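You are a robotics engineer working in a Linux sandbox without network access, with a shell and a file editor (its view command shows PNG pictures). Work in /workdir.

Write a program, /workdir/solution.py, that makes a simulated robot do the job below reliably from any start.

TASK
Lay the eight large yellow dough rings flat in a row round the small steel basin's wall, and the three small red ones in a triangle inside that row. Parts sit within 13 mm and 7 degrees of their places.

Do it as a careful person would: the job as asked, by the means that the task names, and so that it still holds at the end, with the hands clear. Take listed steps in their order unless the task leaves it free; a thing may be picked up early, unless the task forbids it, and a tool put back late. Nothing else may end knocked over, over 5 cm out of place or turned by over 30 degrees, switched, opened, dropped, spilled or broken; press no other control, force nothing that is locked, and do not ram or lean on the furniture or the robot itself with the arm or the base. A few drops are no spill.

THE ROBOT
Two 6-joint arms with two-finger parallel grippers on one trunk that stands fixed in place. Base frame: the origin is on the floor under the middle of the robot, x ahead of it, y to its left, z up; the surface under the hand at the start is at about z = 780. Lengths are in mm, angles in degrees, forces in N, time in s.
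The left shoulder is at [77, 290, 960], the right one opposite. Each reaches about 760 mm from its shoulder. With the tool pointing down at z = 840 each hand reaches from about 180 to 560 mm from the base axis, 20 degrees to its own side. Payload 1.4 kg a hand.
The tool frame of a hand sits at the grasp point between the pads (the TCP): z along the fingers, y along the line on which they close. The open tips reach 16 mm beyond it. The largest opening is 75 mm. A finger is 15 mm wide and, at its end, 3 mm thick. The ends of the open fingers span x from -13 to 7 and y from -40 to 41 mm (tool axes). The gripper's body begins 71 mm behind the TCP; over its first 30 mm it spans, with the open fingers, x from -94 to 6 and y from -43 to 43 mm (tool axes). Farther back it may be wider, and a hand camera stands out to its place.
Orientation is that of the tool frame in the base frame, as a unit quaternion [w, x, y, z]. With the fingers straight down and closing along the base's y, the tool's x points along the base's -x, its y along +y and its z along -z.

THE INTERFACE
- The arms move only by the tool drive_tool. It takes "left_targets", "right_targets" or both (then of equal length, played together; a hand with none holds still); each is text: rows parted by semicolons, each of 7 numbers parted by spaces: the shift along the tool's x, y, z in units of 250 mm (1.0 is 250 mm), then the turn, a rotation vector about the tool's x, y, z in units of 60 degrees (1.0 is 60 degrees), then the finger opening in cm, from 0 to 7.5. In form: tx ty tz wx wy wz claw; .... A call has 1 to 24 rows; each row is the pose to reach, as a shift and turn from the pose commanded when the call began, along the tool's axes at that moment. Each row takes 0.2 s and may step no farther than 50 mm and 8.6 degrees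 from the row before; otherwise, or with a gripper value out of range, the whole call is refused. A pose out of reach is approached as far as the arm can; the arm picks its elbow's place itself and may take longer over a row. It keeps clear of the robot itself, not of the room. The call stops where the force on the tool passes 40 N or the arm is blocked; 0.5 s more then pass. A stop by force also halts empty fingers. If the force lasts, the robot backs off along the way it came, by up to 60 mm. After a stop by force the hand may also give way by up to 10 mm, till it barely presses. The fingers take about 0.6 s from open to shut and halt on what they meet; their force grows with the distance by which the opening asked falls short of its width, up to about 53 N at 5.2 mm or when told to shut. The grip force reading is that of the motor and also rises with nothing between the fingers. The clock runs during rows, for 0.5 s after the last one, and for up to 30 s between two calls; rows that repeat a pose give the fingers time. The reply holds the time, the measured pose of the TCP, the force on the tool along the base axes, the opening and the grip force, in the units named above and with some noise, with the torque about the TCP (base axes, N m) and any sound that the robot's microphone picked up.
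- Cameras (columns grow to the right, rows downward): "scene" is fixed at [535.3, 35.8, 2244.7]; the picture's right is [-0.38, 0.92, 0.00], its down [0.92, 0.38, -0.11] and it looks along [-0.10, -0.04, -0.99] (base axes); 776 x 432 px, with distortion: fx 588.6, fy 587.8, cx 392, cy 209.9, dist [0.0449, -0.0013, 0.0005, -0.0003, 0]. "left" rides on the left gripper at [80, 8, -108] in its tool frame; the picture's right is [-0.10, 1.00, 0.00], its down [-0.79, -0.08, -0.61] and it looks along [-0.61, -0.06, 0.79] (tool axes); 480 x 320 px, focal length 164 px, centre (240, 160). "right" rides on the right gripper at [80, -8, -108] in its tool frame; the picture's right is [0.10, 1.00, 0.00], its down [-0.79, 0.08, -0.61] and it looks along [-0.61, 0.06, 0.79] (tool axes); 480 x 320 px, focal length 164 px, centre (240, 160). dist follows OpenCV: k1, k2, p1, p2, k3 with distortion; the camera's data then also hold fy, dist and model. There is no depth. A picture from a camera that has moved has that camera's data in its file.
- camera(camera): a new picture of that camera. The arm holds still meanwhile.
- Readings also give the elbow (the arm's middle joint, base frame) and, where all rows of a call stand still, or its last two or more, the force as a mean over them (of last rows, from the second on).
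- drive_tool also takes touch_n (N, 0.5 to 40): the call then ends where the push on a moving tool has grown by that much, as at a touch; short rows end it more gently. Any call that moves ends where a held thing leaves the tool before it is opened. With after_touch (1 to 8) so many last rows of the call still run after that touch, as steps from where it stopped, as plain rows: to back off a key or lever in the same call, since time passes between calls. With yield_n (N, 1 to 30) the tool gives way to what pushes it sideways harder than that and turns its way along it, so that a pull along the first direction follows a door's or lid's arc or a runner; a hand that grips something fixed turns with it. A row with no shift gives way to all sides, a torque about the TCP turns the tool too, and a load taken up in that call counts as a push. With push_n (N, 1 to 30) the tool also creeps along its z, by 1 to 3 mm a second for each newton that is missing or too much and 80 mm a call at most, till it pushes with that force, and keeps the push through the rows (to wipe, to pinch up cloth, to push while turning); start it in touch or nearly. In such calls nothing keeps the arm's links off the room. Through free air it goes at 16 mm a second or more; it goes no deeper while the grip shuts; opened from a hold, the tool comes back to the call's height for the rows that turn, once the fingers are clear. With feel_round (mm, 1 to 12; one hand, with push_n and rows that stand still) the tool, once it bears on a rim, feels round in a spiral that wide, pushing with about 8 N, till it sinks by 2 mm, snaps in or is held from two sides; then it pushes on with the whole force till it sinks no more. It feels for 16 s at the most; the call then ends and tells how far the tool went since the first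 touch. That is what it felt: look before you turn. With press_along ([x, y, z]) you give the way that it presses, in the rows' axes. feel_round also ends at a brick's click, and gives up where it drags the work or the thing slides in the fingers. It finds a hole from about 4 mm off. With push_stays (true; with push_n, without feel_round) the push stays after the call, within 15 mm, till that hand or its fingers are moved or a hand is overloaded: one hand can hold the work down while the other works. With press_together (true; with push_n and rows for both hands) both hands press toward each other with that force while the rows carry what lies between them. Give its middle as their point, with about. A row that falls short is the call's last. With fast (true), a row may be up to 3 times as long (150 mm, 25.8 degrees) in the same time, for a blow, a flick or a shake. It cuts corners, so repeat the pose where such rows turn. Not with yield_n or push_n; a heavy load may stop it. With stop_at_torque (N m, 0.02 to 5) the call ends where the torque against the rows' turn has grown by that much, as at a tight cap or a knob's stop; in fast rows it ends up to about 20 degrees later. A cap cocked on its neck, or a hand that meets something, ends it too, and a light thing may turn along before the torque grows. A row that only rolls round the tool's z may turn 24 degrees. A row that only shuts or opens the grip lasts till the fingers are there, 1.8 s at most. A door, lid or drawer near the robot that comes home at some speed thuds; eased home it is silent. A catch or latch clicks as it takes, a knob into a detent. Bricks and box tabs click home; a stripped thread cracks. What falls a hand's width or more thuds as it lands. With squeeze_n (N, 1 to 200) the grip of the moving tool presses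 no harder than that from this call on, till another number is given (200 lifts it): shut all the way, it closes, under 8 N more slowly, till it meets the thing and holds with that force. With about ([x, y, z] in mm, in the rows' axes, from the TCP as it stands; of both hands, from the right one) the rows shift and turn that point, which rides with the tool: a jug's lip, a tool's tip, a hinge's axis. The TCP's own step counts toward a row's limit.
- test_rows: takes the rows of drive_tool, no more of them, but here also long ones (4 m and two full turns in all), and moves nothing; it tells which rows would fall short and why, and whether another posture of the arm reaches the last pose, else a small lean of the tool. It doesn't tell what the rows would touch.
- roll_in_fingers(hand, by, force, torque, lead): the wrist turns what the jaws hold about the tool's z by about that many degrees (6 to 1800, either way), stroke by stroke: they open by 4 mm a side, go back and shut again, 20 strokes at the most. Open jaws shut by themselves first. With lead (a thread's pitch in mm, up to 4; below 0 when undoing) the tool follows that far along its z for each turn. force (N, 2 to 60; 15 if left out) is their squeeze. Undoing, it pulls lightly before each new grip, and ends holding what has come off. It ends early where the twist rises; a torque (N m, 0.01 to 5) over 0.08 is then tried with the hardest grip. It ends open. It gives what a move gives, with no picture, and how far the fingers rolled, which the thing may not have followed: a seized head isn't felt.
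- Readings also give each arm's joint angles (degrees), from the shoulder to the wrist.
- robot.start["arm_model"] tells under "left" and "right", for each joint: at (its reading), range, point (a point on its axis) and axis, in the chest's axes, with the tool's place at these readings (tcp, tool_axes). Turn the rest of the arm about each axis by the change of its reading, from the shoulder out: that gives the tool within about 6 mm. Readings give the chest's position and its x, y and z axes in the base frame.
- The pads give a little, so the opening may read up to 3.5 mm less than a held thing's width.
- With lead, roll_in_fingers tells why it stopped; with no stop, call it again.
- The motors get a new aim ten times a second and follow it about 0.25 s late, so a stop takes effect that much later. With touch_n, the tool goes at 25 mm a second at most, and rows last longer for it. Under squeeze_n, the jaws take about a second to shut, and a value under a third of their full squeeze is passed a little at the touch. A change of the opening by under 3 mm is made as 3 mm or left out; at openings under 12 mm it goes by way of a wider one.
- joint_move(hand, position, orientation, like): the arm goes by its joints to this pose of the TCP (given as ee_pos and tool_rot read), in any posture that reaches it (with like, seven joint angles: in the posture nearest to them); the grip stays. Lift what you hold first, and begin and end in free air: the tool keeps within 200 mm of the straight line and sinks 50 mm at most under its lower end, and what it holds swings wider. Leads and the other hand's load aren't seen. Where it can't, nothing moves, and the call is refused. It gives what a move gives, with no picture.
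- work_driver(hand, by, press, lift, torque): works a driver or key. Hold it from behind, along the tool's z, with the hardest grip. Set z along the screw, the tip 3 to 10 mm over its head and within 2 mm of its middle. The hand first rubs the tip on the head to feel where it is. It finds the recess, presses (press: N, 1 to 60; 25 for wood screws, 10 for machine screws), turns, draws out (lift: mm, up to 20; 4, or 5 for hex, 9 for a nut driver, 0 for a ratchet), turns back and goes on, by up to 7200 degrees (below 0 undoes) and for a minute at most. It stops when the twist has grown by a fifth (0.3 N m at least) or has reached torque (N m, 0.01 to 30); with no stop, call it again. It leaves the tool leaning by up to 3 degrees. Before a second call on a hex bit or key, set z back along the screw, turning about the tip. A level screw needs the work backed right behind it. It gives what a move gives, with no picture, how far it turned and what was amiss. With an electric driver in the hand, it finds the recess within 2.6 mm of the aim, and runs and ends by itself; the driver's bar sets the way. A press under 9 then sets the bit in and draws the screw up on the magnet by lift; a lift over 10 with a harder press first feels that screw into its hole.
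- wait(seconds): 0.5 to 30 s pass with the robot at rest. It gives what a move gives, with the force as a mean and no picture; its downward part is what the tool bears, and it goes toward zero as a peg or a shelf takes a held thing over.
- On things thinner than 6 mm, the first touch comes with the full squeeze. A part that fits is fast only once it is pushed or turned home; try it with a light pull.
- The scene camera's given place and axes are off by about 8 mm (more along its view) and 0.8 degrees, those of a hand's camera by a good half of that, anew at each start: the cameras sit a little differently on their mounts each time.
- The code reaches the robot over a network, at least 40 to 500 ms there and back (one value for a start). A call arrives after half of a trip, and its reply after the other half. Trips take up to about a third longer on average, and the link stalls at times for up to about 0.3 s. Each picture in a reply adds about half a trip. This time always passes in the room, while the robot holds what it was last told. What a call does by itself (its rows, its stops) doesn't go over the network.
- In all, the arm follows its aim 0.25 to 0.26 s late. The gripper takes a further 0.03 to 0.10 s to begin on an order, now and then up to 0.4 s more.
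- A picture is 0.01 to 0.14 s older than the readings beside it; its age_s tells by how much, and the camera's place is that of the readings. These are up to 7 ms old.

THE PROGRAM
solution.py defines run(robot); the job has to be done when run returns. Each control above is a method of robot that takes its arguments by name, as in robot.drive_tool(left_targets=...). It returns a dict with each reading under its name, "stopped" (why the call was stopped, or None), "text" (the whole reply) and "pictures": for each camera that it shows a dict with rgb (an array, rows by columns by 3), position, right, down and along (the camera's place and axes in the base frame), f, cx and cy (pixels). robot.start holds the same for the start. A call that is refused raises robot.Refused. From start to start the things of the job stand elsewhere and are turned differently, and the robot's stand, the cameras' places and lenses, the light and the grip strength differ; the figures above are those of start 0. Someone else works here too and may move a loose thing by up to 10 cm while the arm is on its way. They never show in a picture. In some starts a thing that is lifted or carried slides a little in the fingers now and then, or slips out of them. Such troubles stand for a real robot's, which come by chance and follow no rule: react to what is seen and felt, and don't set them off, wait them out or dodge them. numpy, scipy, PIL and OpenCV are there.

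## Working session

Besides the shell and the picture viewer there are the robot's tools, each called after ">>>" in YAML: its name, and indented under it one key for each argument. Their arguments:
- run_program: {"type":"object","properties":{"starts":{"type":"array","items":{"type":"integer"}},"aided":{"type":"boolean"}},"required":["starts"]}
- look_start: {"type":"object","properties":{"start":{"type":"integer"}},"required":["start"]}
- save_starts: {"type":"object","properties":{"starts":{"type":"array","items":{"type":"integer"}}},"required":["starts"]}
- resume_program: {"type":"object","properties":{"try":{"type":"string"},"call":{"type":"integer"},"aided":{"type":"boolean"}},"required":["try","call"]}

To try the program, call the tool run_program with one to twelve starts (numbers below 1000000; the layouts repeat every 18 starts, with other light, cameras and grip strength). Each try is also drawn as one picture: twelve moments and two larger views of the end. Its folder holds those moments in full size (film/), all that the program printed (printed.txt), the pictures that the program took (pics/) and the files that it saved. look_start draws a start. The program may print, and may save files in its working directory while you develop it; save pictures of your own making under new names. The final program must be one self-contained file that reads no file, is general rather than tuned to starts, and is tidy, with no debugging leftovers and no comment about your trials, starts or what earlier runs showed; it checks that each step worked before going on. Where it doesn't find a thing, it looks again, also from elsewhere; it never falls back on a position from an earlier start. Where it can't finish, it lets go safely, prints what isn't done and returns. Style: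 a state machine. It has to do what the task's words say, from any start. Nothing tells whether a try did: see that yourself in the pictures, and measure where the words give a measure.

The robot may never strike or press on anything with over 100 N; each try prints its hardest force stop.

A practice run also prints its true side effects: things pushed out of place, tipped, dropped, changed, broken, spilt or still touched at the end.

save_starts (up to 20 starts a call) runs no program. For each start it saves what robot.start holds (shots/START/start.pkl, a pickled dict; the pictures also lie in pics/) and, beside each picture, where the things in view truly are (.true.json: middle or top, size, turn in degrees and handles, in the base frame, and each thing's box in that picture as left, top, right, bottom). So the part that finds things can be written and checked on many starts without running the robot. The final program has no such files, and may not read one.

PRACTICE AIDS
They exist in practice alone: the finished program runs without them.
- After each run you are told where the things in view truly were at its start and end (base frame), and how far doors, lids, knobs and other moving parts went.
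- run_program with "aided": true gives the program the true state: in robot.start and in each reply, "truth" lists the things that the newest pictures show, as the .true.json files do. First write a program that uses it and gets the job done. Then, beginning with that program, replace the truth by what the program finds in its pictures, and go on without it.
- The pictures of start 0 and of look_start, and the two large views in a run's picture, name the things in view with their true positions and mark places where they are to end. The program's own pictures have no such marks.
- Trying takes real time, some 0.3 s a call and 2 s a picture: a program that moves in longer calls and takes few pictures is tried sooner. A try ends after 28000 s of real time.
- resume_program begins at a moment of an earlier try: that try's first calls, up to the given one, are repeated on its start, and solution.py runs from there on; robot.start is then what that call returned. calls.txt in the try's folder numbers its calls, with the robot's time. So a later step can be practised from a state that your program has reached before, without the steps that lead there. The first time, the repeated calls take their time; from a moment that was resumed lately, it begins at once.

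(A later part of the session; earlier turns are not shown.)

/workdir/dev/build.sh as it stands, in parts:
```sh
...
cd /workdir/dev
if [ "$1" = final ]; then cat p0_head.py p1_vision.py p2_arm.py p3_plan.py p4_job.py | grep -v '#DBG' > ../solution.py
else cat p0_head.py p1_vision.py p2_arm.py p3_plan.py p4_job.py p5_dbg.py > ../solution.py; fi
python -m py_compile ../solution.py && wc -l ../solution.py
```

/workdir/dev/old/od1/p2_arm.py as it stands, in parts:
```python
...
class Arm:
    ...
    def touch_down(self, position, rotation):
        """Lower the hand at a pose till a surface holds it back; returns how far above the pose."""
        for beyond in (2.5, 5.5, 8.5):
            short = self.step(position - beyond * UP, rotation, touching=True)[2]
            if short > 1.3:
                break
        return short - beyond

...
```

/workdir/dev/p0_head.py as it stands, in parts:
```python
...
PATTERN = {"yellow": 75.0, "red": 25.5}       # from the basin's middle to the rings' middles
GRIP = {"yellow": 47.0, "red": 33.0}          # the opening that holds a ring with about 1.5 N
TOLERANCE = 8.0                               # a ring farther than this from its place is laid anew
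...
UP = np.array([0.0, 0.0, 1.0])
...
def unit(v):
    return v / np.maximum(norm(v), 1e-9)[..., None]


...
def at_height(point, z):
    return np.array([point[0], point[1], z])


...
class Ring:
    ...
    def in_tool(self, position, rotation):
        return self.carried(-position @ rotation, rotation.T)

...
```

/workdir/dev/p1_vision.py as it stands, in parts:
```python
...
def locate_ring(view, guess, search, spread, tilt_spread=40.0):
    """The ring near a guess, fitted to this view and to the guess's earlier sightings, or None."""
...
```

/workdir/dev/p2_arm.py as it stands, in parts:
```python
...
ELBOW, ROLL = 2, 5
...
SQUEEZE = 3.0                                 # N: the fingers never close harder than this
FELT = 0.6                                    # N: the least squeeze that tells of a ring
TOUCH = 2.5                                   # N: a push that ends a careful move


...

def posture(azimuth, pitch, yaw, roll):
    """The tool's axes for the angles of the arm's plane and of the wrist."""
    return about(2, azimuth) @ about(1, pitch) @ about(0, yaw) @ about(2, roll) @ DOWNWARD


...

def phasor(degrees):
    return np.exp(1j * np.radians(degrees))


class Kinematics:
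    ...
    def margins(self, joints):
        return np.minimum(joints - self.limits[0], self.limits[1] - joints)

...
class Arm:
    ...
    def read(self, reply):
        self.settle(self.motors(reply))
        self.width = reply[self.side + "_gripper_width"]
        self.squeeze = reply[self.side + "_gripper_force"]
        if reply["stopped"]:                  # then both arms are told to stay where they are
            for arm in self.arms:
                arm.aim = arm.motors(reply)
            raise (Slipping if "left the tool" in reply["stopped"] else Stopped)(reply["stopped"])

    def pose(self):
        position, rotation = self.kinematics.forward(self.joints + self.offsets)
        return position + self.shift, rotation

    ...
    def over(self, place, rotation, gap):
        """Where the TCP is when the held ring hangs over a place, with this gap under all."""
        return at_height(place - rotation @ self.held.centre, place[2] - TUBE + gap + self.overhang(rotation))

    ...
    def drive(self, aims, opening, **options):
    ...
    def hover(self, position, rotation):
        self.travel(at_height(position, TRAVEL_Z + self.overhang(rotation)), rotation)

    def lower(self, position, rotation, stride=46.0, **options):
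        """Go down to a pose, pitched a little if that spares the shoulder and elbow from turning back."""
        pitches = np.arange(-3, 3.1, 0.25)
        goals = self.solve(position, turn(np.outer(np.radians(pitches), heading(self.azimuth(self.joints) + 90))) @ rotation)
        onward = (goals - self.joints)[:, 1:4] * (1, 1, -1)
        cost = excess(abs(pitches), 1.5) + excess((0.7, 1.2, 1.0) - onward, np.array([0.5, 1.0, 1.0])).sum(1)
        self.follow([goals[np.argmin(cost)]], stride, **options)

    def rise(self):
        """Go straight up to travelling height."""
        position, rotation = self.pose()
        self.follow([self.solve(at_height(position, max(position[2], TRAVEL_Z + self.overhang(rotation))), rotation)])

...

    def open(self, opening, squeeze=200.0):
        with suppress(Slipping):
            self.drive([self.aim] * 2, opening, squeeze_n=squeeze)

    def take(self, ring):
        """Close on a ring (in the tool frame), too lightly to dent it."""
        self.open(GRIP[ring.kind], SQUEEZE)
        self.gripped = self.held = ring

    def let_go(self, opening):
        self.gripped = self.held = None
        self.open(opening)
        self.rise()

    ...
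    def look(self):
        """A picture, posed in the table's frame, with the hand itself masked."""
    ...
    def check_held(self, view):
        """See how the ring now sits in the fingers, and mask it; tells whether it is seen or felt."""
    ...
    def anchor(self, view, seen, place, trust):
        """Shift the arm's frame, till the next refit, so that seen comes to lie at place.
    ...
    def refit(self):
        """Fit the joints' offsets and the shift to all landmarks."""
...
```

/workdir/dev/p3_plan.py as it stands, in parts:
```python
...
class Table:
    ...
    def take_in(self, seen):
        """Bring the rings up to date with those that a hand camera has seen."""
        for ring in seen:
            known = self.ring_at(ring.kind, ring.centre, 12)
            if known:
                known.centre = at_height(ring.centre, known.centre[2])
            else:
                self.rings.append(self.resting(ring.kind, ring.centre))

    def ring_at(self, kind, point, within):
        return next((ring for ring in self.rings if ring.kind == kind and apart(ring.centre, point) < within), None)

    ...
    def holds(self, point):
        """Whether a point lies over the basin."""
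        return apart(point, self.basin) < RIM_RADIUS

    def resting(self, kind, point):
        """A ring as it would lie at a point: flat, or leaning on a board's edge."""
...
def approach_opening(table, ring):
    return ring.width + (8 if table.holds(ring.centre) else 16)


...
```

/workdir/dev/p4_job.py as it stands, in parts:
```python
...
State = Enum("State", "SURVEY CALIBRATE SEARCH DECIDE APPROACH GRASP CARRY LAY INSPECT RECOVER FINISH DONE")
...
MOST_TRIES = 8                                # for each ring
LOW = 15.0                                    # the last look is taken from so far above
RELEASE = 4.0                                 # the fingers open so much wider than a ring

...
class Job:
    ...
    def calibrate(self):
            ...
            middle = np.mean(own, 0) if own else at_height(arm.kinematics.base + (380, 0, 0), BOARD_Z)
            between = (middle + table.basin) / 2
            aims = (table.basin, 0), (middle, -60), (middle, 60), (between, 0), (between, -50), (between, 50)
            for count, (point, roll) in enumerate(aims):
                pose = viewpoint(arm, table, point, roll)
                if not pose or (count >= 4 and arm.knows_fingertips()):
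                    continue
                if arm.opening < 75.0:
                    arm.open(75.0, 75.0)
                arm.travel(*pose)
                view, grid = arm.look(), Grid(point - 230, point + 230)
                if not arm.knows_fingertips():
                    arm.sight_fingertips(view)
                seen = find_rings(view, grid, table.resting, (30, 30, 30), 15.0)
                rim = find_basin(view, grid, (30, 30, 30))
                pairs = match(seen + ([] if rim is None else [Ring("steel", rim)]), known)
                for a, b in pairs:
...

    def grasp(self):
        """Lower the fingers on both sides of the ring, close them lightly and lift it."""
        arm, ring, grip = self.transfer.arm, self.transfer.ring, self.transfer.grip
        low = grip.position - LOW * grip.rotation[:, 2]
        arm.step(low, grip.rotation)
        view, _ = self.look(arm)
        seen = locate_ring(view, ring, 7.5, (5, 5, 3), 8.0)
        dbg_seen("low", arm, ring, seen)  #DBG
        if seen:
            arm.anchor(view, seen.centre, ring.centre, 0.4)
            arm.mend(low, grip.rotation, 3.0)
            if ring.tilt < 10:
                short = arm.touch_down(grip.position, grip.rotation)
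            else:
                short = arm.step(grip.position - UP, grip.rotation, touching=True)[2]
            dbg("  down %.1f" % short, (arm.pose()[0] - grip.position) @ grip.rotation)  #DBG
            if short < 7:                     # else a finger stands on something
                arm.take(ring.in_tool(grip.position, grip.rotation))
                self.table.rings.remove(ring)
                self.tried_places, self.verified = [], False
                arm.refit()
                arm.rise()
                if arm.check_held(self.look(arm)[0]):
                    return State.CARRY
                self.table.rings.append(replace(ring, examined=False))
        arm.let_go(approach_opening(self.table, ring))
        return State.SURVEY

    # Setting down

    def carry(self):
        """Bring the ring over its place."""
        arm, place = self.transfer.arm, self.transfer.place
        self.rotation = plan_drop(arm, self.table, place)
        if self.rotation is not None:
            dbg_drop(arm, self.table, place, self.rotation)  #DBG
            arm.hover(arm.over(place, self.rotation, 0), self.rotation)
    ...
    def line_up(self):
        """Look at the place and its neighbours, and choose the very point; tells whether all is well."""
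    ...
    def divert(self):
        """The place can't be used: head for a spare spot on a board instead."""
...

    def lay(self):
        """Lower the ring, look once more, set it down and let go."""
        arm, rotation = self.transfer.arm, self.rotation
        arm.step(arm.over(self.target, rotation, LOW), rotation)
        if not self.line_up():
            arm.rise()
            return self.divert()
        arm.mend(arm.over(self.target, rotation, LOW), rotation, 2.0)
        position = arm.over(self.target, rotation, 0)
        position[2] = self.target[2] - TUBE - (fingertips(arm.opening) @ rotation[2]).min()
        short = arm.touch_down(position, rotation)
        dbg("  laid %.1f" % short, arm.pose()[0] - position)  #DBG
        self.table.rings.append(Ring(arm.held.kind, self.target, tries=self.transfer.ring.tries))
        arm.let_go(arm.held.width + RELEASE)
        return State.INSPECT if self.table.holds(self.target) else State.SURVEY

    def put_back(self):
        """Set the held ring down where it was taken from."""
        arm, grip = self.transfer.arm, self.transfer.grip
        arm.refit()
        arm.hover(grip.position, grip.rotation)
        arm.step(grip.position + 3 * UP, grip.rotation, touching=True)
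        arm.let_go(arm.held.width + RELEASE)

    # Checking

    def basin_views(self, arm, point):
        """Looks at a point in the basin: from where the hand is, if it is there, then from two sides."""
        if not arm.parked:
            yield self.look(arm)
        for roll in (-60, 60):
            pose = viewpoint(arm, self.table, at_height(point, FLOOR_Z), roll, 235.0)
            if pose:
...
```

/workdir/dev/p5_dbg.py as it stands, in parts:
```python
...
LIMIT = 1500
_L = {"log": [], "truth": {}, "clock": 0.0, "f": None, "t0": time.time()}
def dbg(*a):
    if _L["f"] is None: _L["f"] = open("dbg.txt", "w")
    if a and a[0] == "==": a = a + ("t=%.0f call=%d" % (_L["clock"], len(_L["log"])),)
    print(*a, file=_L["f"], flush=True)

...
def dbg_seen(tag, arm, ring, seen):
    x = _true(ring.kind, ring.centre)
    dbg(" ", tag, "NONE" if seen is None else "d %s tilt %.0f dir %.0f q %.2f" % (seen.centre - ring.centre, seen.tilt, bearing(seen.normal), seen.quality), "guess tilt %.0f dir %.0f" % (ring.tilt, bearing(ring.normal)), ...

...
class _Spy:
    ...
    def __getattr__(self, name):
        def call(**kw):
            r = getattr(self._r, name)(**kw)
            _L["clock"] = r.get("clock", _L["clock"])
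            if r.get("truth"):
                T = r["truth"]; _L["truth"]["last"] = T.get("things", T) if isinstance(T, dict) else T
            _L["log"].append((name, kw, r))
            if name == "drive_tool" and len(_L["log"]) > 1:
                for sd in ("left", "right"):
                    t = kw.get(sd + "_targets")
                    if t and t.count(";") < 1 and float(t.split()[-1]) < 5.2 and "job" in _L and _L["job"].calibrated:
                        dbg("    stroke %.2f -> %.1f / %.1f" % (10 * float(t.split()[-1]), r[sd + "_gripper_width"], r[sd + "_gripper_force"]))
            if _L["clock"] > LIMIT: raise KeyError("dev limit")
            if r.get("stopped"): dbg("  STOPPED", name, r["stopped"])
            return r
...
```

```bash
cd /workdir/dev && cp ../start0/pics/000_scene.png /tmp/m0.png; ls ../runs/032_start11; cat ../runs/032_start11/out.txt | head -80; cat ../runs/018_start5/dbg.txt | head -120
```

```text
calls.txt
film
film.png
out.txt
printed.txt
solution.py
  26 bend 51 rad/lat/z [-1.14  1.31 -0.52] z 837.5 F [0.7, 1.2, 0.8] t 170.1 
  13 bend 53 rad/lat/z [-1.51  0.43  2.28] z 827.3 F [-0.4, 1.2, 0.9] t 172.0 
touch 1.5 2 bend 53 rad/lat/z [ 0.28  0.83  7.68] z 819.7 F [-0.4, -0.1, 0.4] t 175.1 stopped in row 11 (right hand): the force on the tool changed by as much as was asked; the
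  26 bend 48 rad/lat/z [-1.71  0.14 -0.41] z 837.6 F [0.7, 0.4, 1.1] t 180.6 
  13 bend 49 rad/lat/z [-0.13 -0.53  1.09] z 826.1 F [0.6, -0.4, 1.6] t 182.6 
touch 2.5 2 bend 50 rad/lat/z [ 1.44 -0.92  7.69] z 819.7 F [0.1, 0.0, 0.2] t 185.2 stopped in row 9 (right hand): the force on the tool changed by as much as was asked; the 
  26 bend 49 rad/lat/z [-0.54  1.48  0.78] z 838.8 F [0.9, 0.5, 1.3] t 190.9 
  13 bend 52 rad/lat/z [-2.11  0.76  0.98] z 826.0 F [-0.2, -0.9, 2.1] t 192.9 
touch 2.5 4 bend 53 rad/lat/z [-1.87  1.68  7.38] z 819.4 F [-0.2, -0.6, 0.5] t 194.8 stopped in row 6 (right hand): the force on the tool changed by as much as was asked; the 
  26 bend 50 rad/lat/z [-1.53 -1.78  0.89] z 838.9 F [-0.4, 0.0, 1.8] t 200.5 
  13 bend 50 rad/lat/z [-1.7   0.73  1.89] z 826.9 F [-0.7, -0.1, 1.4] t 202.5 
touch 2.5 2 bend 51 rad/lat/z [-1.14 -0.83  7.59] z 819.6 F [-1.2, -0.3, 0.3] t 205.5 stopped in row 11 (right hand): the force on the tool changed by as much as was asked; the
  26 bend 50 rad/lat/z [-0.89  0.2   1.58] z 839.6 F [-0.4, -0.9, 1.9] t 211.4 
  13 bend 52 rad/lat/z [-2.08  0.36 -1.12] z 823.9 F [-0.9, 0.5, 1.2] t 213.4 
touch 4.0 2 bend 53 rad/lat/z [-1.6  -0.13  7.48] z 819.5 F [0.9, 0.3, 0.0] t 216.7 stopped in row 13 (right hand): the force on the tool changed by as much as was asked; the
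  26 bend 78 rad/lat/z [-1.12  1.03  0.1 ] z 829.1 F [0.6, 0.1, 1.3] t 227.7 
  13 bend 80 rad/lat/z [-1.44  1.92  0.48] z 816.5 F [-1.2, 0.7, 2.3] t 229.6 
touch 1.5 2 bend 81 rad/lat/z [-1.51  1.29 -3.02] z 800.0 F [-1.4, -0.7, 0.5] t 233.4 stopped in row 15 (right hand): the force on the tool changed by as much as was asked; the
  26 bend 78 rad/lat/z [ 0.11  0.43 -0.8 ] z 828.2 F [0.7, -0.1, 0.9] t 239.7 
  13 bend 79 rad/lat/z [ 0.18 -1.56 -2.21] z 813.8 F [0.6, -0.3, 1.6] t 241.5 
touch 2.5 2 bend 80 rad/lat/z [ 0.57 -1.64 -2.46] z 800.5 F [0.4, 0.1, 1.4] t 246.1 stopped in row 19 (right hand): the force on the tool changed by as much as was asked; the
  26 bend 76 rad/lat/z [ 0.1   0.57 -0.09] z 828.9 F [0.6, 1.0, 1.8] t 252.2 
  13 bend 77 rad/lat/z [-1.07  1.6   0.21] z 816.2 F [0.5, -0.8, 1.8] t 254.2 
touch 2.5 4 bend 77 rad/lat/z [ 0.74  1.89 -2.49] z 800.5 F [-0.8, -0.4, 2.8] t 257.2 stopped in row 11 (right hand): the force on the tool changed by as much as was asked; the
  26 bend 76 rad/lat/z [-1.48 -1.44 -0.74] z 828.3 F [-0.2, 1.0, 1.4] t 263.8 
  13 bend 77 rad/lat/z [-1.24 -0.69  1.01] z 817.0 F [0.4, -0.2, 1.7] t 265.8 
touch 2.5 2 bend 79 rad/lat/z [-1.66 -1.16 -2.24] z 800.8 F [0.1, -0.4, 1.4] t 269.7 stopped in row 16 (right hand): the force on the tool changed by as much as was asked; the
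  26 bend 77 rad/lat/z [-0.08  2.04 -0.99] z 828.0 F [0.0, 0.1, 1.1] t 276.1 
  13 bend 79 rad/lat/z [ 0.14  0.42 -0.31] z 815.7 F [-0.8, 0.6, 1.3] t 278.1 
touch 4.0 2 bend 81 rad/lat/z [ 0.33  1.1  -3.02] z 800.0 F [-0.7, -0.6, 2.2] t 281.5 stopped in row 13 (right hand): the force on the tool changed by as much as was asked; the
  26 bend 103 rad/lat/z [-1.01 -1.65 -0.55] z 825.5 F [-0.3, 0.9, 0.8] t 293.2 
  13 bend 104 rad/lat/z [-0.61 -1.2   0.45] z 813.4 F [0.4, -1.6, 2.1] t 295.0 
touch 1.5 2 bend 105 rad/lat/z [-0.73 -0.8  -9.16] z 790.8 F [0.2, -0.3, 2.4] t 299.0 
  26 bend 100 rad/lat/z [-1.31 -0.42  0.66] z 826.7 F [0.5, 0.0, 1.3] t 305.3 
  13 bend 102 rad/lat/z [-0.05 -1.64  0.35] z 813.4 F [0.7, 0.7, 2.1] t 307.3 
touch 2.5 2 bend 104 rad/lat/z [-0.79 -0.44 -8.56] z 791.4 F [0.0, -0.6, 1.7] t 311.3 
  26 bend 102 rad/lat/z [-1.29 -1.3  -0.74] z 825.3 F [-1.2, 1.2, 1.4] t 317.6 
  13 bend 103 rad/lat/z [-0.24 -0.83  0.75] z 813.7 F [0.3, -0.7, 1.7] t 319.6 
touch 2.5 4 bend 105 rad/lat/z [-0.16 -0.38 -9.46] z 790.5 F [0.8, -0.7, 0.6] t 322.4 
  26 bend 101 rad/lat/z [-0.98 -1.01  0.26] z 826.3 F [-0.3, -1.1, 1.1] t 328.7 
  13 bend 102 rad/lat/z [-0.5  -0.39  0.95] z 814.0 F [-0.4, 0.4, 2.0] t 330.7 
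touch 2.5 2 bend 104 rad/lat/z [-0.19  0.02 -9.56] z 790.4 F [-0.1, 0.1, 1.1] t 334.7 
  26 bend 102 rad/lat/z [ 1.16  0.49  0.95] z 827.0 F [-0.1, -0.3, 1.6] t 340.9 
  13 bend 103 rad/lat/z [ 0.3   0.89 -0.65] z 812.3 F [-0.6, 0.7, 1.6] t 342.6 
touch 4.0 2 bend 105 rad/lat/z [ 0.08 -0.84 -9.76] z 790.2 F [-0.9, 0.5, 1.6] t 346.6 
== SURVEY t=0 call=0
  scene scale 1.0095 turn -0.13
  table [465.6 -74.5] 11 placed 0 phase {'red': 0, 'yellow': 0} basin err [0.1 1.2] TRUE 
   in basin 
== CALIBRATE t=10 call=5
left seen 2 rim [455.5 -67.9 815.7] pairs 2 tips [0, 1] mount [0.8 1.4 0.1] offsets [-0.4  0.1 -0.2 -0.2  0.3  0.9] [ 2.3 -8.  -0.1]
left seen 8 rim None pairs 7 tips [0, 2] mount [1.4 1.4 0.5] offsets [-0.  -0.2 -0.3  0.2 -0.3  1.6] [ 8.8 -4.3  0.7]
left seen 9 rim None pairs 7 tips [1, 3] mount [0.8 1.7 1.6] offsets [-0.  -0.1 -0.5  0.5 -0.2  1.5] [ 8.1 -4.6  1.9]
left seen 7 rim [463.2 -74.  818. ] pairs 7 tips [1, 4] mount [0.8 1.7 1.6] offsets [ 0.4 -0.3  0.   0.3  0.1  2. ] [10.  -2.9  3.3]
left seen 5 rim [459.  -71.4 818.7] pairs 5 tips [2, 5] mount [1.1 1.6 1.2] offsets [ 0.4 -0.3  0.3 -0.   0.3  2. ] [11.  -4.4  3.9]
right seen 1 rim [462.1 -61.6 824.1] pairs 2 tips [1, 1] mount [-0.2  0.8 -0.4] offsets [-0.1  0.4  0.4  0.2 -0.5 -0.5] [  6.4 -14.1  -0.1]
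right seen 5 rim None pairs 5 tips [1, 1] mount [-0.2  0.8 -0.4] offsets [ 0.4  0.5 -1.2  3.9 -0.5 -0.6] [ 17.8 -12.7   3.9]
right seen 3 rim None pairs 3 tips [1, 2] mount [-0.1  0.9 -0.7] offsets [ 0.3  0.4 -0.5  2.9 -0.8  0.2] [ 16.3 -15.3   2.7]
right seen 2 rim [463.1 -79.8 817.7] pairs 3 tips [2, 3] mount [-0.4  1.2 -0.3] offsets [ 0.8 -0.1 -0.7  4.  -0.5  0.8] [ 18.  -17.7   2.4]
== SURVEY t=124 call=57
  table [465.5 -74.5] 11 placed 0 phase {'red': 0, 'yellow': 0} basin err [0.  1.2] TRUE 
   in basin 
== DECIDE t=124 call=58
  transfer right red [ 419.3 -476.6  797. ] tilt 0 -> [491.  -74.5 789. ]  cost 0.0 slant 0 wrist [-3.1 -0.5 23.3] tries 0
== APPROACH t=124 call=58
  hover d [1.8 4.2 3.2] tilt 3 dir 46 q 0.92 guess tilt 0 dir 0 true d [-0.1 -0.8  0. ] tilt 0
== GRASP t=135 call=62
  low d [ 1.1 -0.1  1.1] tilt 4 dir 57 q 0.86 guess tilt 0 dir 0 true d [-0.1 -0.8  0. ] tilt 0
  down 5.0 [ 1.8 -0.9 -5. ]
    stroke 43.00 -> 42.6 / 1.2
    stroke 39.70 -> 39.9 / 0.9
    stroke 36.40 -> 34.8 / 2.8
  STOPPED drive_tool stopped in row 1 (right hand): the held thing left the tool; the commanded pose is now the measured one
    stroke 33.10 -> 32.5 / 3.4
  STOPPED drive_tool stopped in row 1 (right hand): the held thing left the tool; the commanded pose is now the measured one
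  held [-1.  0. 11.] [0. 0.] -> d [ 2.   0.8 -0.3] [-2.  -2.9] q 0.78 sq 3.1 w 32.5 exp tilt 0 true d [-0.2 -0.6  6.3] tilt 0
== CARRY t=148 call=71
  drop wrist [ -3.   -1.3 102.5] closing vs radial 48 back vs inward 42 ring tilt 0 clear wall 51.5 rings 99.0
  held [-1.  0. 11.] [0. 0.] -> d [0.9 1.1 0.7] [ 1.7 -4.5] q 0.52 sq 3.6 w 32.5 exp tilt 0 true d [ 5.7 -7.9  5.9] tilt 2
  rim [-9.4 -5.2  4.4]
  target [0. 0. 0.] gap 58.8
== LAY t=157 call=74
  held [-1.  0. 11.] [0. 0.] -> NONE sq 3.2 w 32.5 exp tilt 0 true d [1.9 3.8 2.9] tilt 2
  rim [1.5 0.6 1.1]
  target [0. 0. 0.] gap 58.8
  laid 1.9 [ 0.2 -0.1  1.9]
== INSPECT t=169 call=80
  inspect red n 1 d [-1.1  0.8  0.4] tilt 6.3 q 0.90 gap 59.9 true d [-0.3 -2.3  0. ] (tool [1.3 1.9 0. ]) tilt 0.0
  inspect red n 2 d [-0.5  0.1 -1.4] tilt 3.3 q 0.71 gap 59.3 true d [-0.3 -2.3  0. ] (tool [1.3 1.9 0. ]) tilt 0.0
== SURVEY t=180 call=84
  table [465.5 -74.6] 11 placed 1 phase {'red': 0, 'yellow': 0} basin err [-0.   2.1] TRUE r25.0/a0/z789.0/t0
   in basin r24.8/a-2
== DECIDE t=187 call=87
  transfer right red [ 431.  -368.6  797. ] tilt 0 -> [452.7 -96.7 789. ]  cost 0.0 slant 0 wrist [-2.1 -1.4 56.4] tries 0
== APPROACH t=187 call=87
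  hover d [-1.3  1.9 -2.6] tilt 3 dir -107 q 0.95 guess tilt 0 dir 0 true d [ 0.6 -0.8  0. ] tilt 0
== GRASP t=198 call=91
  low d [ 1.4  3.  -4.3] tilt 2 dir -105 q 0.81 guess tilt 0 dir 0 true d [ 0.6 -0.8  0. ] tilt 0
  down 3.0 [ 1.5  0.6 -3. ]
    stroke 44.60 -> 45.0 / 2.4
    stroke 41.30 -> 41.3 / 2.4
    stroke 38.00 -> 38.6 / 0.7
    stroke 34.70 -> 35.4 / 3.7
    stroke 31.40 -> 31.5 / 5.9
  STOPPED drive_tool stopped in row 1 (right hand): the held thing left the tool; the commanded pose is now the measured one
  held [-1.  0. 11.] [0. 0.] -> d [ 2.   0.6 -0.2] [ 2.8 -2.4] q 0.91 sq 4.1 w 30.9 exp tilt 1 true d [ 0.8 -1.7  0.7] tilt 0
== CARRY t=213 call=102
  drop wrist [ -2.1  -1.4 -11.5] closing vs radial 48 back vs inward 42 ring tilt 0 clear wall 51.6 rings 10.5
  held [-1.  0. 11.] [0. 0.] -> d [-1.3  4.6  1.2] [-11.5  -0.7] q 0.53 sq 3.7 w 30.9 exp tilt 0 true d [1.7 1.  1.8] tilt 1
  rim [-0.7 -2.4  1.1]
  target [0. 0. 0.] gap 5.7
== LAY t=218 call=104
  held [-1.  0. 11.] [0. 0.] -> d [ 2.4  1.  -1.8] [6.9 1.1] q 0.77 sq 4.6 w 30.9 exp tilt 0 true d [ 2.9 -1.2  1.4] tilt 1
  rim [0.3 0.3 0. ]
  near NEW[ 9.2 15.4  0.1] q0.8 [-2.9  2.6  0.2] q0.8 NEW[10.7 -6.5 -0. ] q0.6
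  target [0. 0. 0.] gap 4.3
  laid 1.2 [-0.1  0.6  1.2]
== INSPECT t=228 call=109
  inspect red n 1 d [-0.   0.2 -1. ] tilt 6.4 q 0.87 gap 4.2 true d [-0.4 -1.2  0. ] (tool [ 0.7 -1.   0. ]) tilt 0.0
  inspect red n 2 d [ 1.6  0.4 -2.4] tilt 5.8 q 0.85 gap 2.8 true d [-0.4 -1.2  0. ] (tool [ 0.7 -1.   0. ]) tilt 0.0
  inspect red n 3 d [ 2.2  4.1 -4. ] tilt 2.6 q 0.73 gap 0.3 true d [-0.4 -1.2  0. ] (tool [ 0.7 -1.   0. ]) tilt 0.0
== SURVEY t=241 call=115
  table [465.3 -74.3] 11 placed 2 phase {'red': 0, 'yellow': 0} basin err [0.8 1.5] TRUE r25.1/a-119/z789.0/t0 r26.0/a-2/z789.0/t0
   in basin r24.9/a-2 r27.0/a-121
== DECIDE t=249 call=118
  transfer right red [ 361.5 -522.2  792.8] tilt 35 -> [452.5 -52.2 789. ]  cost 0.9 slant 10 wrist [ 9.7 21.8 91.8] tries 0
== APPROACH t=249 call=118
  hover d [ 1.3 12.   0.3] tilt 3 dir 46 q 0.85 guess tilt 35 dir -113 true d [1.1 1.5 4.2] tilt 0
  transfer right red [ 361.5 -522.2  797. ] tilt 0 -> [452.5 -52.2 789. ]  cost 0.0 slant 0 wrist [ -1.9  -1.1 -96.9] tries 1
  hover d [ -5.  -10.6   0.7] tilt 2 dir 31 q 0.64 guess tilt 0 dir 0 true d [1.1 1.5 0. ] tilt 0
== GRASP t=272 call=125
  low d [-0.6  0.3 -0.1] tilt 1 dir -55 q 0.55 guess tilt 0 dir 0 true d [1.1 1.5 0. ] tilt 0
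  down -4.1 [-0.9  0.7  4.1]
    stroke 43.00 -> 43.2 / 0.1
    stroke 39.70 -> 40.0 / 0.1
    stroke 36.30 -> 36.1 / 1.0
    stroke 33.00 -> 32.9 / 3.2
  STOPPED drive_tool stopped in row 1 (right hand): the held thing left the tool; the commanded pose is now the measured one
    stroke 29.70 -> 30.2 / 6.4
  held [-1.  0. 11.] [0. 0.] -> d [-0.1  0.7 -1.7] [7.3 0.4] q 0.81 sq 6.4 w 30.2 exp tilt 0 true d [ 7.4  2.6 -8.5] tilt 0
== CARRY t=287 call=136
  drop wrist [-1.4 -1.2 73.4] closing vs radial 84 back vs inward 174 ring tilt 2 clear wall 34.1 rings 9.4
  held [-1.  0. 11.] [0. 0.] -> d [-0.6  0.5 -0.6] [11.9  2.1] q 0.68 sq 6.9 w 30.2 exp tilt 1 true d [ 5.9 -1.1 -6.1] tilt 1
  rim [-0.8  0.8  0.8]
  near [-0.7  1.6  1.2] q0.8 [-1.4  2.8  0.4] q0.6
  target [0. 0. 0.] gap 5.4
== LAY t=302 call=140
  held [-1.  0. 11.] [0. 0.] -> d [-0.5  1.3 -1.5] [4.7 4.5] q 0.77 sq 6.4 w 30.2 exp tilt 0 true d [ 6.2 -1.2 -7.3] tilt 1
  rim [-1.1 -0.1 -0.7]
  near [0.1 1.3 0.5] q0.8 [-0.5  1.7  0.2] q0.7
  target [0. 0. 0.] gap 6.7
  laid 1.6 [0.1 0.2 1.6]
== INSPECT t=313 call=145
  inspect red n 1 d [ 0.1 -3.9 -0.5] tilt 5.6 q 0.63 gap 3.2 true d [ 1.9 -6.4  0. ] (tool [6.6 0.8 0. ]) tilt 0.0
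  inspect red n 2 d [ 3.2 -5.2 -2. ] tilt 1.3 q 0.71 gap 1.4 true d [ 1.9 -6.4  0. ] (tool [6.6 0.8 0. ]) tilt 0.0
== SURVEY t=322 call=149
  table [465.5 -74.2] 11 placed 3 phase {'red': 0, 'yellow': 0} basin err [-0.   1.5] TRUE r25.6/a-121/z789.0/t0 r25.0/a-2/z789.0/t0 r20.2/a123/z789.0/t0
   in basin r24.8/a-2 r27.1/a-121 r20.3/a126
== DECIDE t=330 call=152
  transfer right yellow [400.9 105.9 797. ] tilt 0 -> [540.5 -74.2 789. ]  cost 1.3 slant 10 wrist [ -4.7 -10.8 107.6] tries 0
== APPROACH t=330 call=152
  hover d [-2.6 -0.5  0.4] tilt 5 dir 13 q 0.91 guess tilt 0 dir 0 true d [ 0.4 -0.8  0. ] tilt 0
== GRASP t=347 call=157
  low d [-0.2 -0.1  1.1] tilt 4 dir -28 q 0.89 guess tilt 0 dir 0 true d [ 0.4 -0.8  0. ] tilt 0
  down 4.4 [ 0.4 -0.9 -4.4]
```

View /workdir/start0/pics/000_scene.png

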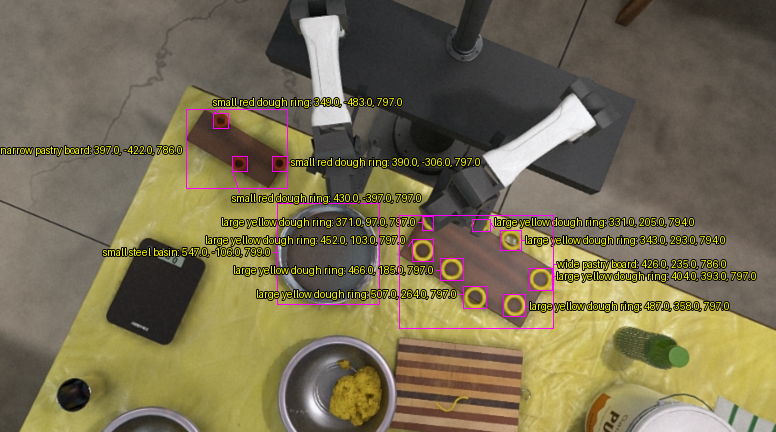

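```bash
cd /workdir/dev && python - <<'E'
import re
p=open('p2_arm.py').read()
p=p.replace('''TOUCH = 2.5                                   # N: a push that ends a careful move
''','''TOUCH = 2.0                                   # N: a push that ends a careful move
''')
p=p.replace('''def posture(azimuth''','''class Touch(Stopped):
    """A careful move has met something."""


def posture(azimuth''',1)
p=p.replace('''            raise (Slipping if "left the tool" in reply["stopped"] else Stopped)(reply["stopped"])
''','''            reason = reply["stopped"]
            raise (Slipping if "left the tool" in reason else Touch if "as was asked" in reason else Stopped)(reason)
''')
p=p.replace('''    def rise(self):
''','''    def touch_down(self, position, rotation, beyond):
        """Creep down to a pose and a little beyond, or to a touch; returns the miss."""
        with suppress(Touch):
            self.lower(position - beyond * upward(rotation), rotation, 2.0, touch_n=TOUCH)
        return self.pose()[0] - position

    def rise(self):
''',1)
p=p.replace('''def phasor(degrees):''','''def upward(rotation):
    """The steepest way up that keeps a ring midway between the fingers."""
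    return unit(UP - rotation[:, 1] * rotation[2, 1])


def phasor(degrees):''',1)
p=p.replace('''    def open(self, opening, squeeze=200.0):
        with suppress(Slipping):
            self.drive([self.aim] * 2, opening, squeeze_n=squeeze)

    def take(self, ring):
        """Close on a ring (in the tool frame), too lightly to dent it."""
        self.open(GRIP[ring.kind], SQUEEZE)
''','''    def open(self, opening, squeeze=200.0):
        with suppress(Slipping):
            self.drive([self.aim] * 2, opening, squeeze_n=squeeze)

    def take(self, ring):
        """Close on a ring (in the tool frame), too lightly to dent it."""
        for _ in range(3):
            self.open(GRIP[ring.kind], SQUEEZE)
            dbg("    stroke %.1f / %.1f" % (self.width, self.squeeze))  #DBG
            if self.width < self.opening + 1.5:
                break
''')
open('p2_arm.py','w').write(p)

p=open('p0_head.py').read()
p=p.replace('GRIP = {"yellow": 47.0, "red": 33.0}          # the opening that holds a ring with about 1.5 N','GRIP = {"yellow": 46.5, "red": 34.5}          # the opening that holds a ring with about 2 N')
open('p0_head.py','w').write(p)

p=open('p4_job.py').read()
p=p.replace('''LOW = 15.0                                    # the last look is taken from so far above
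''','''STAGES = (26.0, 13.0)                         # on its way down, the hand stops to look at these heights
''')
p=p.replace('arm.open(75.0, 75.0)','arm.open(75.0)')
a=p.index('    def grasp(self):'); b=p.index('    # Setting down')
p=p[:a]+'''    def grasp(self):
        """Lower the fingers on both sides of the ring, close them lightly and lift it."""
        arm, ring, grip = self.transfer.arm, self.transfer.ring, self.transfer.grip
        if self.straddle():
            arm.take(ring.in_tool(grip.position, grip.rotation))
            self.table.rings.remove(ring)
            self.tried_places, self.verified = [], False
            arm.refit()
            arm.rise()
            if arm.check_held(self.look(arm)[0]):
                return State.CARRY
            self.table.rings.append(replace(ring, examined=False))
        arm.let_go(approach_opening(self.table, ring))
        return State.SURVEY

    def straddle(self):
        """Bring the open fingers down by sight; tells whether the ring now lies between them."""
        arm, ring, grip = self.transfer.arm, self.transfer.ring, self.transfer.grip
        for height in STAGES:
            arm.lower(grip.position + height * upward(grip.rotation), grip.rotation)
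            view, _ = self.look(arm)
            seen = locate_ring(view, ring, 7.5, (5, 5, 3), 8.0)
            dbg_seen("low %d miss %s" % (height, (arm.pose()[0] - grip.position - height * upward(grip.rotation)) @ grip.rotation), arm, ring, seen)  #DBG
            if seen is None:
                return False
            arm.anchor(view, seen.centre, ring.centre, 0.4)
        miss = arm.touch_down(grip.position, grip.rotation, 6.0 if ring.tilt < 10 else 1.0)
        dbg("  down", miss @ grip.rotation, "bend %.0f" % arm.kinematics.margins(arm.joints)[ELBOW])  #DBG
        return miss[2] < 6                    # else a finger stands on something

'''+p[b:]
a=p.index('    def lay(self):'); b=p.index('    # Checking')
p=p[:a]+'''    def lay(self):
        """Lower the ring by sight, set it down and let go."""
        arm, rotation = self.transfer.arm, self.rotation
        for height in STAGES:
            arm.lower(arm.over(self.target, rotation, height), rotation)
            dbg("  low %d miss" % height, arm.pose()[0] - arm.over(self.target, rotation, height))  #DBG
            if not self.line_up():
                arm.rise()
                return self.divert()
        miss = arm.touch_down(arm.over(self.target, rotation, 0), rotation, 4.0)
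        dbg("  laid", miss, "bend %.0f" % arm.kinematics.margins(arm.joints)[ELBOW])  #DBG
        self.table.rings.append(Ring(arm.held.kind, self.target, tries=self.transfer.ring.tries))
        arm.let_go(arm.held.width + RELEASE)
        return State.INSPECT if self.table.holds(self.target) else State.SURVEY

    def put_back(self):
        """Set the held ring down where it was taken from."""
        arm, grip = self.transfer.arm, self.transfer.grip
        arm.refit()
        arm.hover(grip.position, grip.rotation)
        arm.touch_down(grip.position, grip.rotation, 0.0)
        arm.let_go(arm.held.width + RELEASE)

'''+p[b:]
open('p4_job.py','w').write(p)

p=open('p3_plan.py').read()
p=p.replace('''        """Bring the rings up to date with those that a hand camera has seen."""
        for ring in seen:
            known = self.ring_at(ring.kind, ring.centre, 12)
            if known:
                known.centre = at_height(ring.centre, known.centre[2])
            else:
                self.rings.append(self.resting(ring.kind, ring.centre))
''','''        """Bring the rings on the boards up to date with those that a hand camera has seen."""
        for ring in seen:
            if self.holds(ring.centre):       # the steel mirrors rings that aren't there
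                continue
            known = self.ring_at(ring.kind, ring.centre, 12)
            if known:
                known.centre = at_height(ring.centre, known.centre[2])
            else:
                self.rings.append(self.resting(ring.kind, ring.centre))
''')
open('p3_plan.py','w').write(p)

p=open('p5_dbg.py').read()
a=p.index('            if name == "drive_tool" and len'); b=p.index('            if _L["clock"] > LIMIT')
p=p[:a]+p[b:]
p=p.replace('dbg("  STOPPED", name, r["stopped"])','dbg("  STOPPED", name, r["stopped"][:90])')
open('p5_dbg.py','w').write(p)
E
./build.sh; cat replay.py | head -40
```

```text
1641 ../solution.py
"""replay(run) -> module namespace, with a fake robot that feeds the logged replies."""
import pickle,os,sys,numpy as np
class End(BaseException): pass
class Fake:
    class Refused(Exception): pass
    def __init__(s,start,log,upto=10**9): s.start,s.log,s.i,s.upto=start,log,0,upto
    def __getattr__(s,name):
        def call(**kw):
            if s.i>=min(len(s.log),s.upto): raise End()
            n,k,r=s.log[s.i]; assert n==name,(s.i,n,name); s.i+=1; return r
        return call
def load(run):
    d='/workdir/runs/'+run
    ns={'__name__':'sol'}; import types; m=types.ModuleType('sol'); sys.modules['sol']=m
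    exec(open(d+'/solution.py').read(),m.__dict__)
    m._L['f']=open('/dev/null','w'); m.print=lambda *a,**k:None
    return m,pickle.load(open(d+'/log.pkl','rb'))
def play(m,data,upto=10**9):
    fake=Fake(*data,upto); m.fake=fake
    job=m._L['job']=m.Job(m._Spy(fake))
    try: job.run()
    except (End, KeyError): pass
    return job
```

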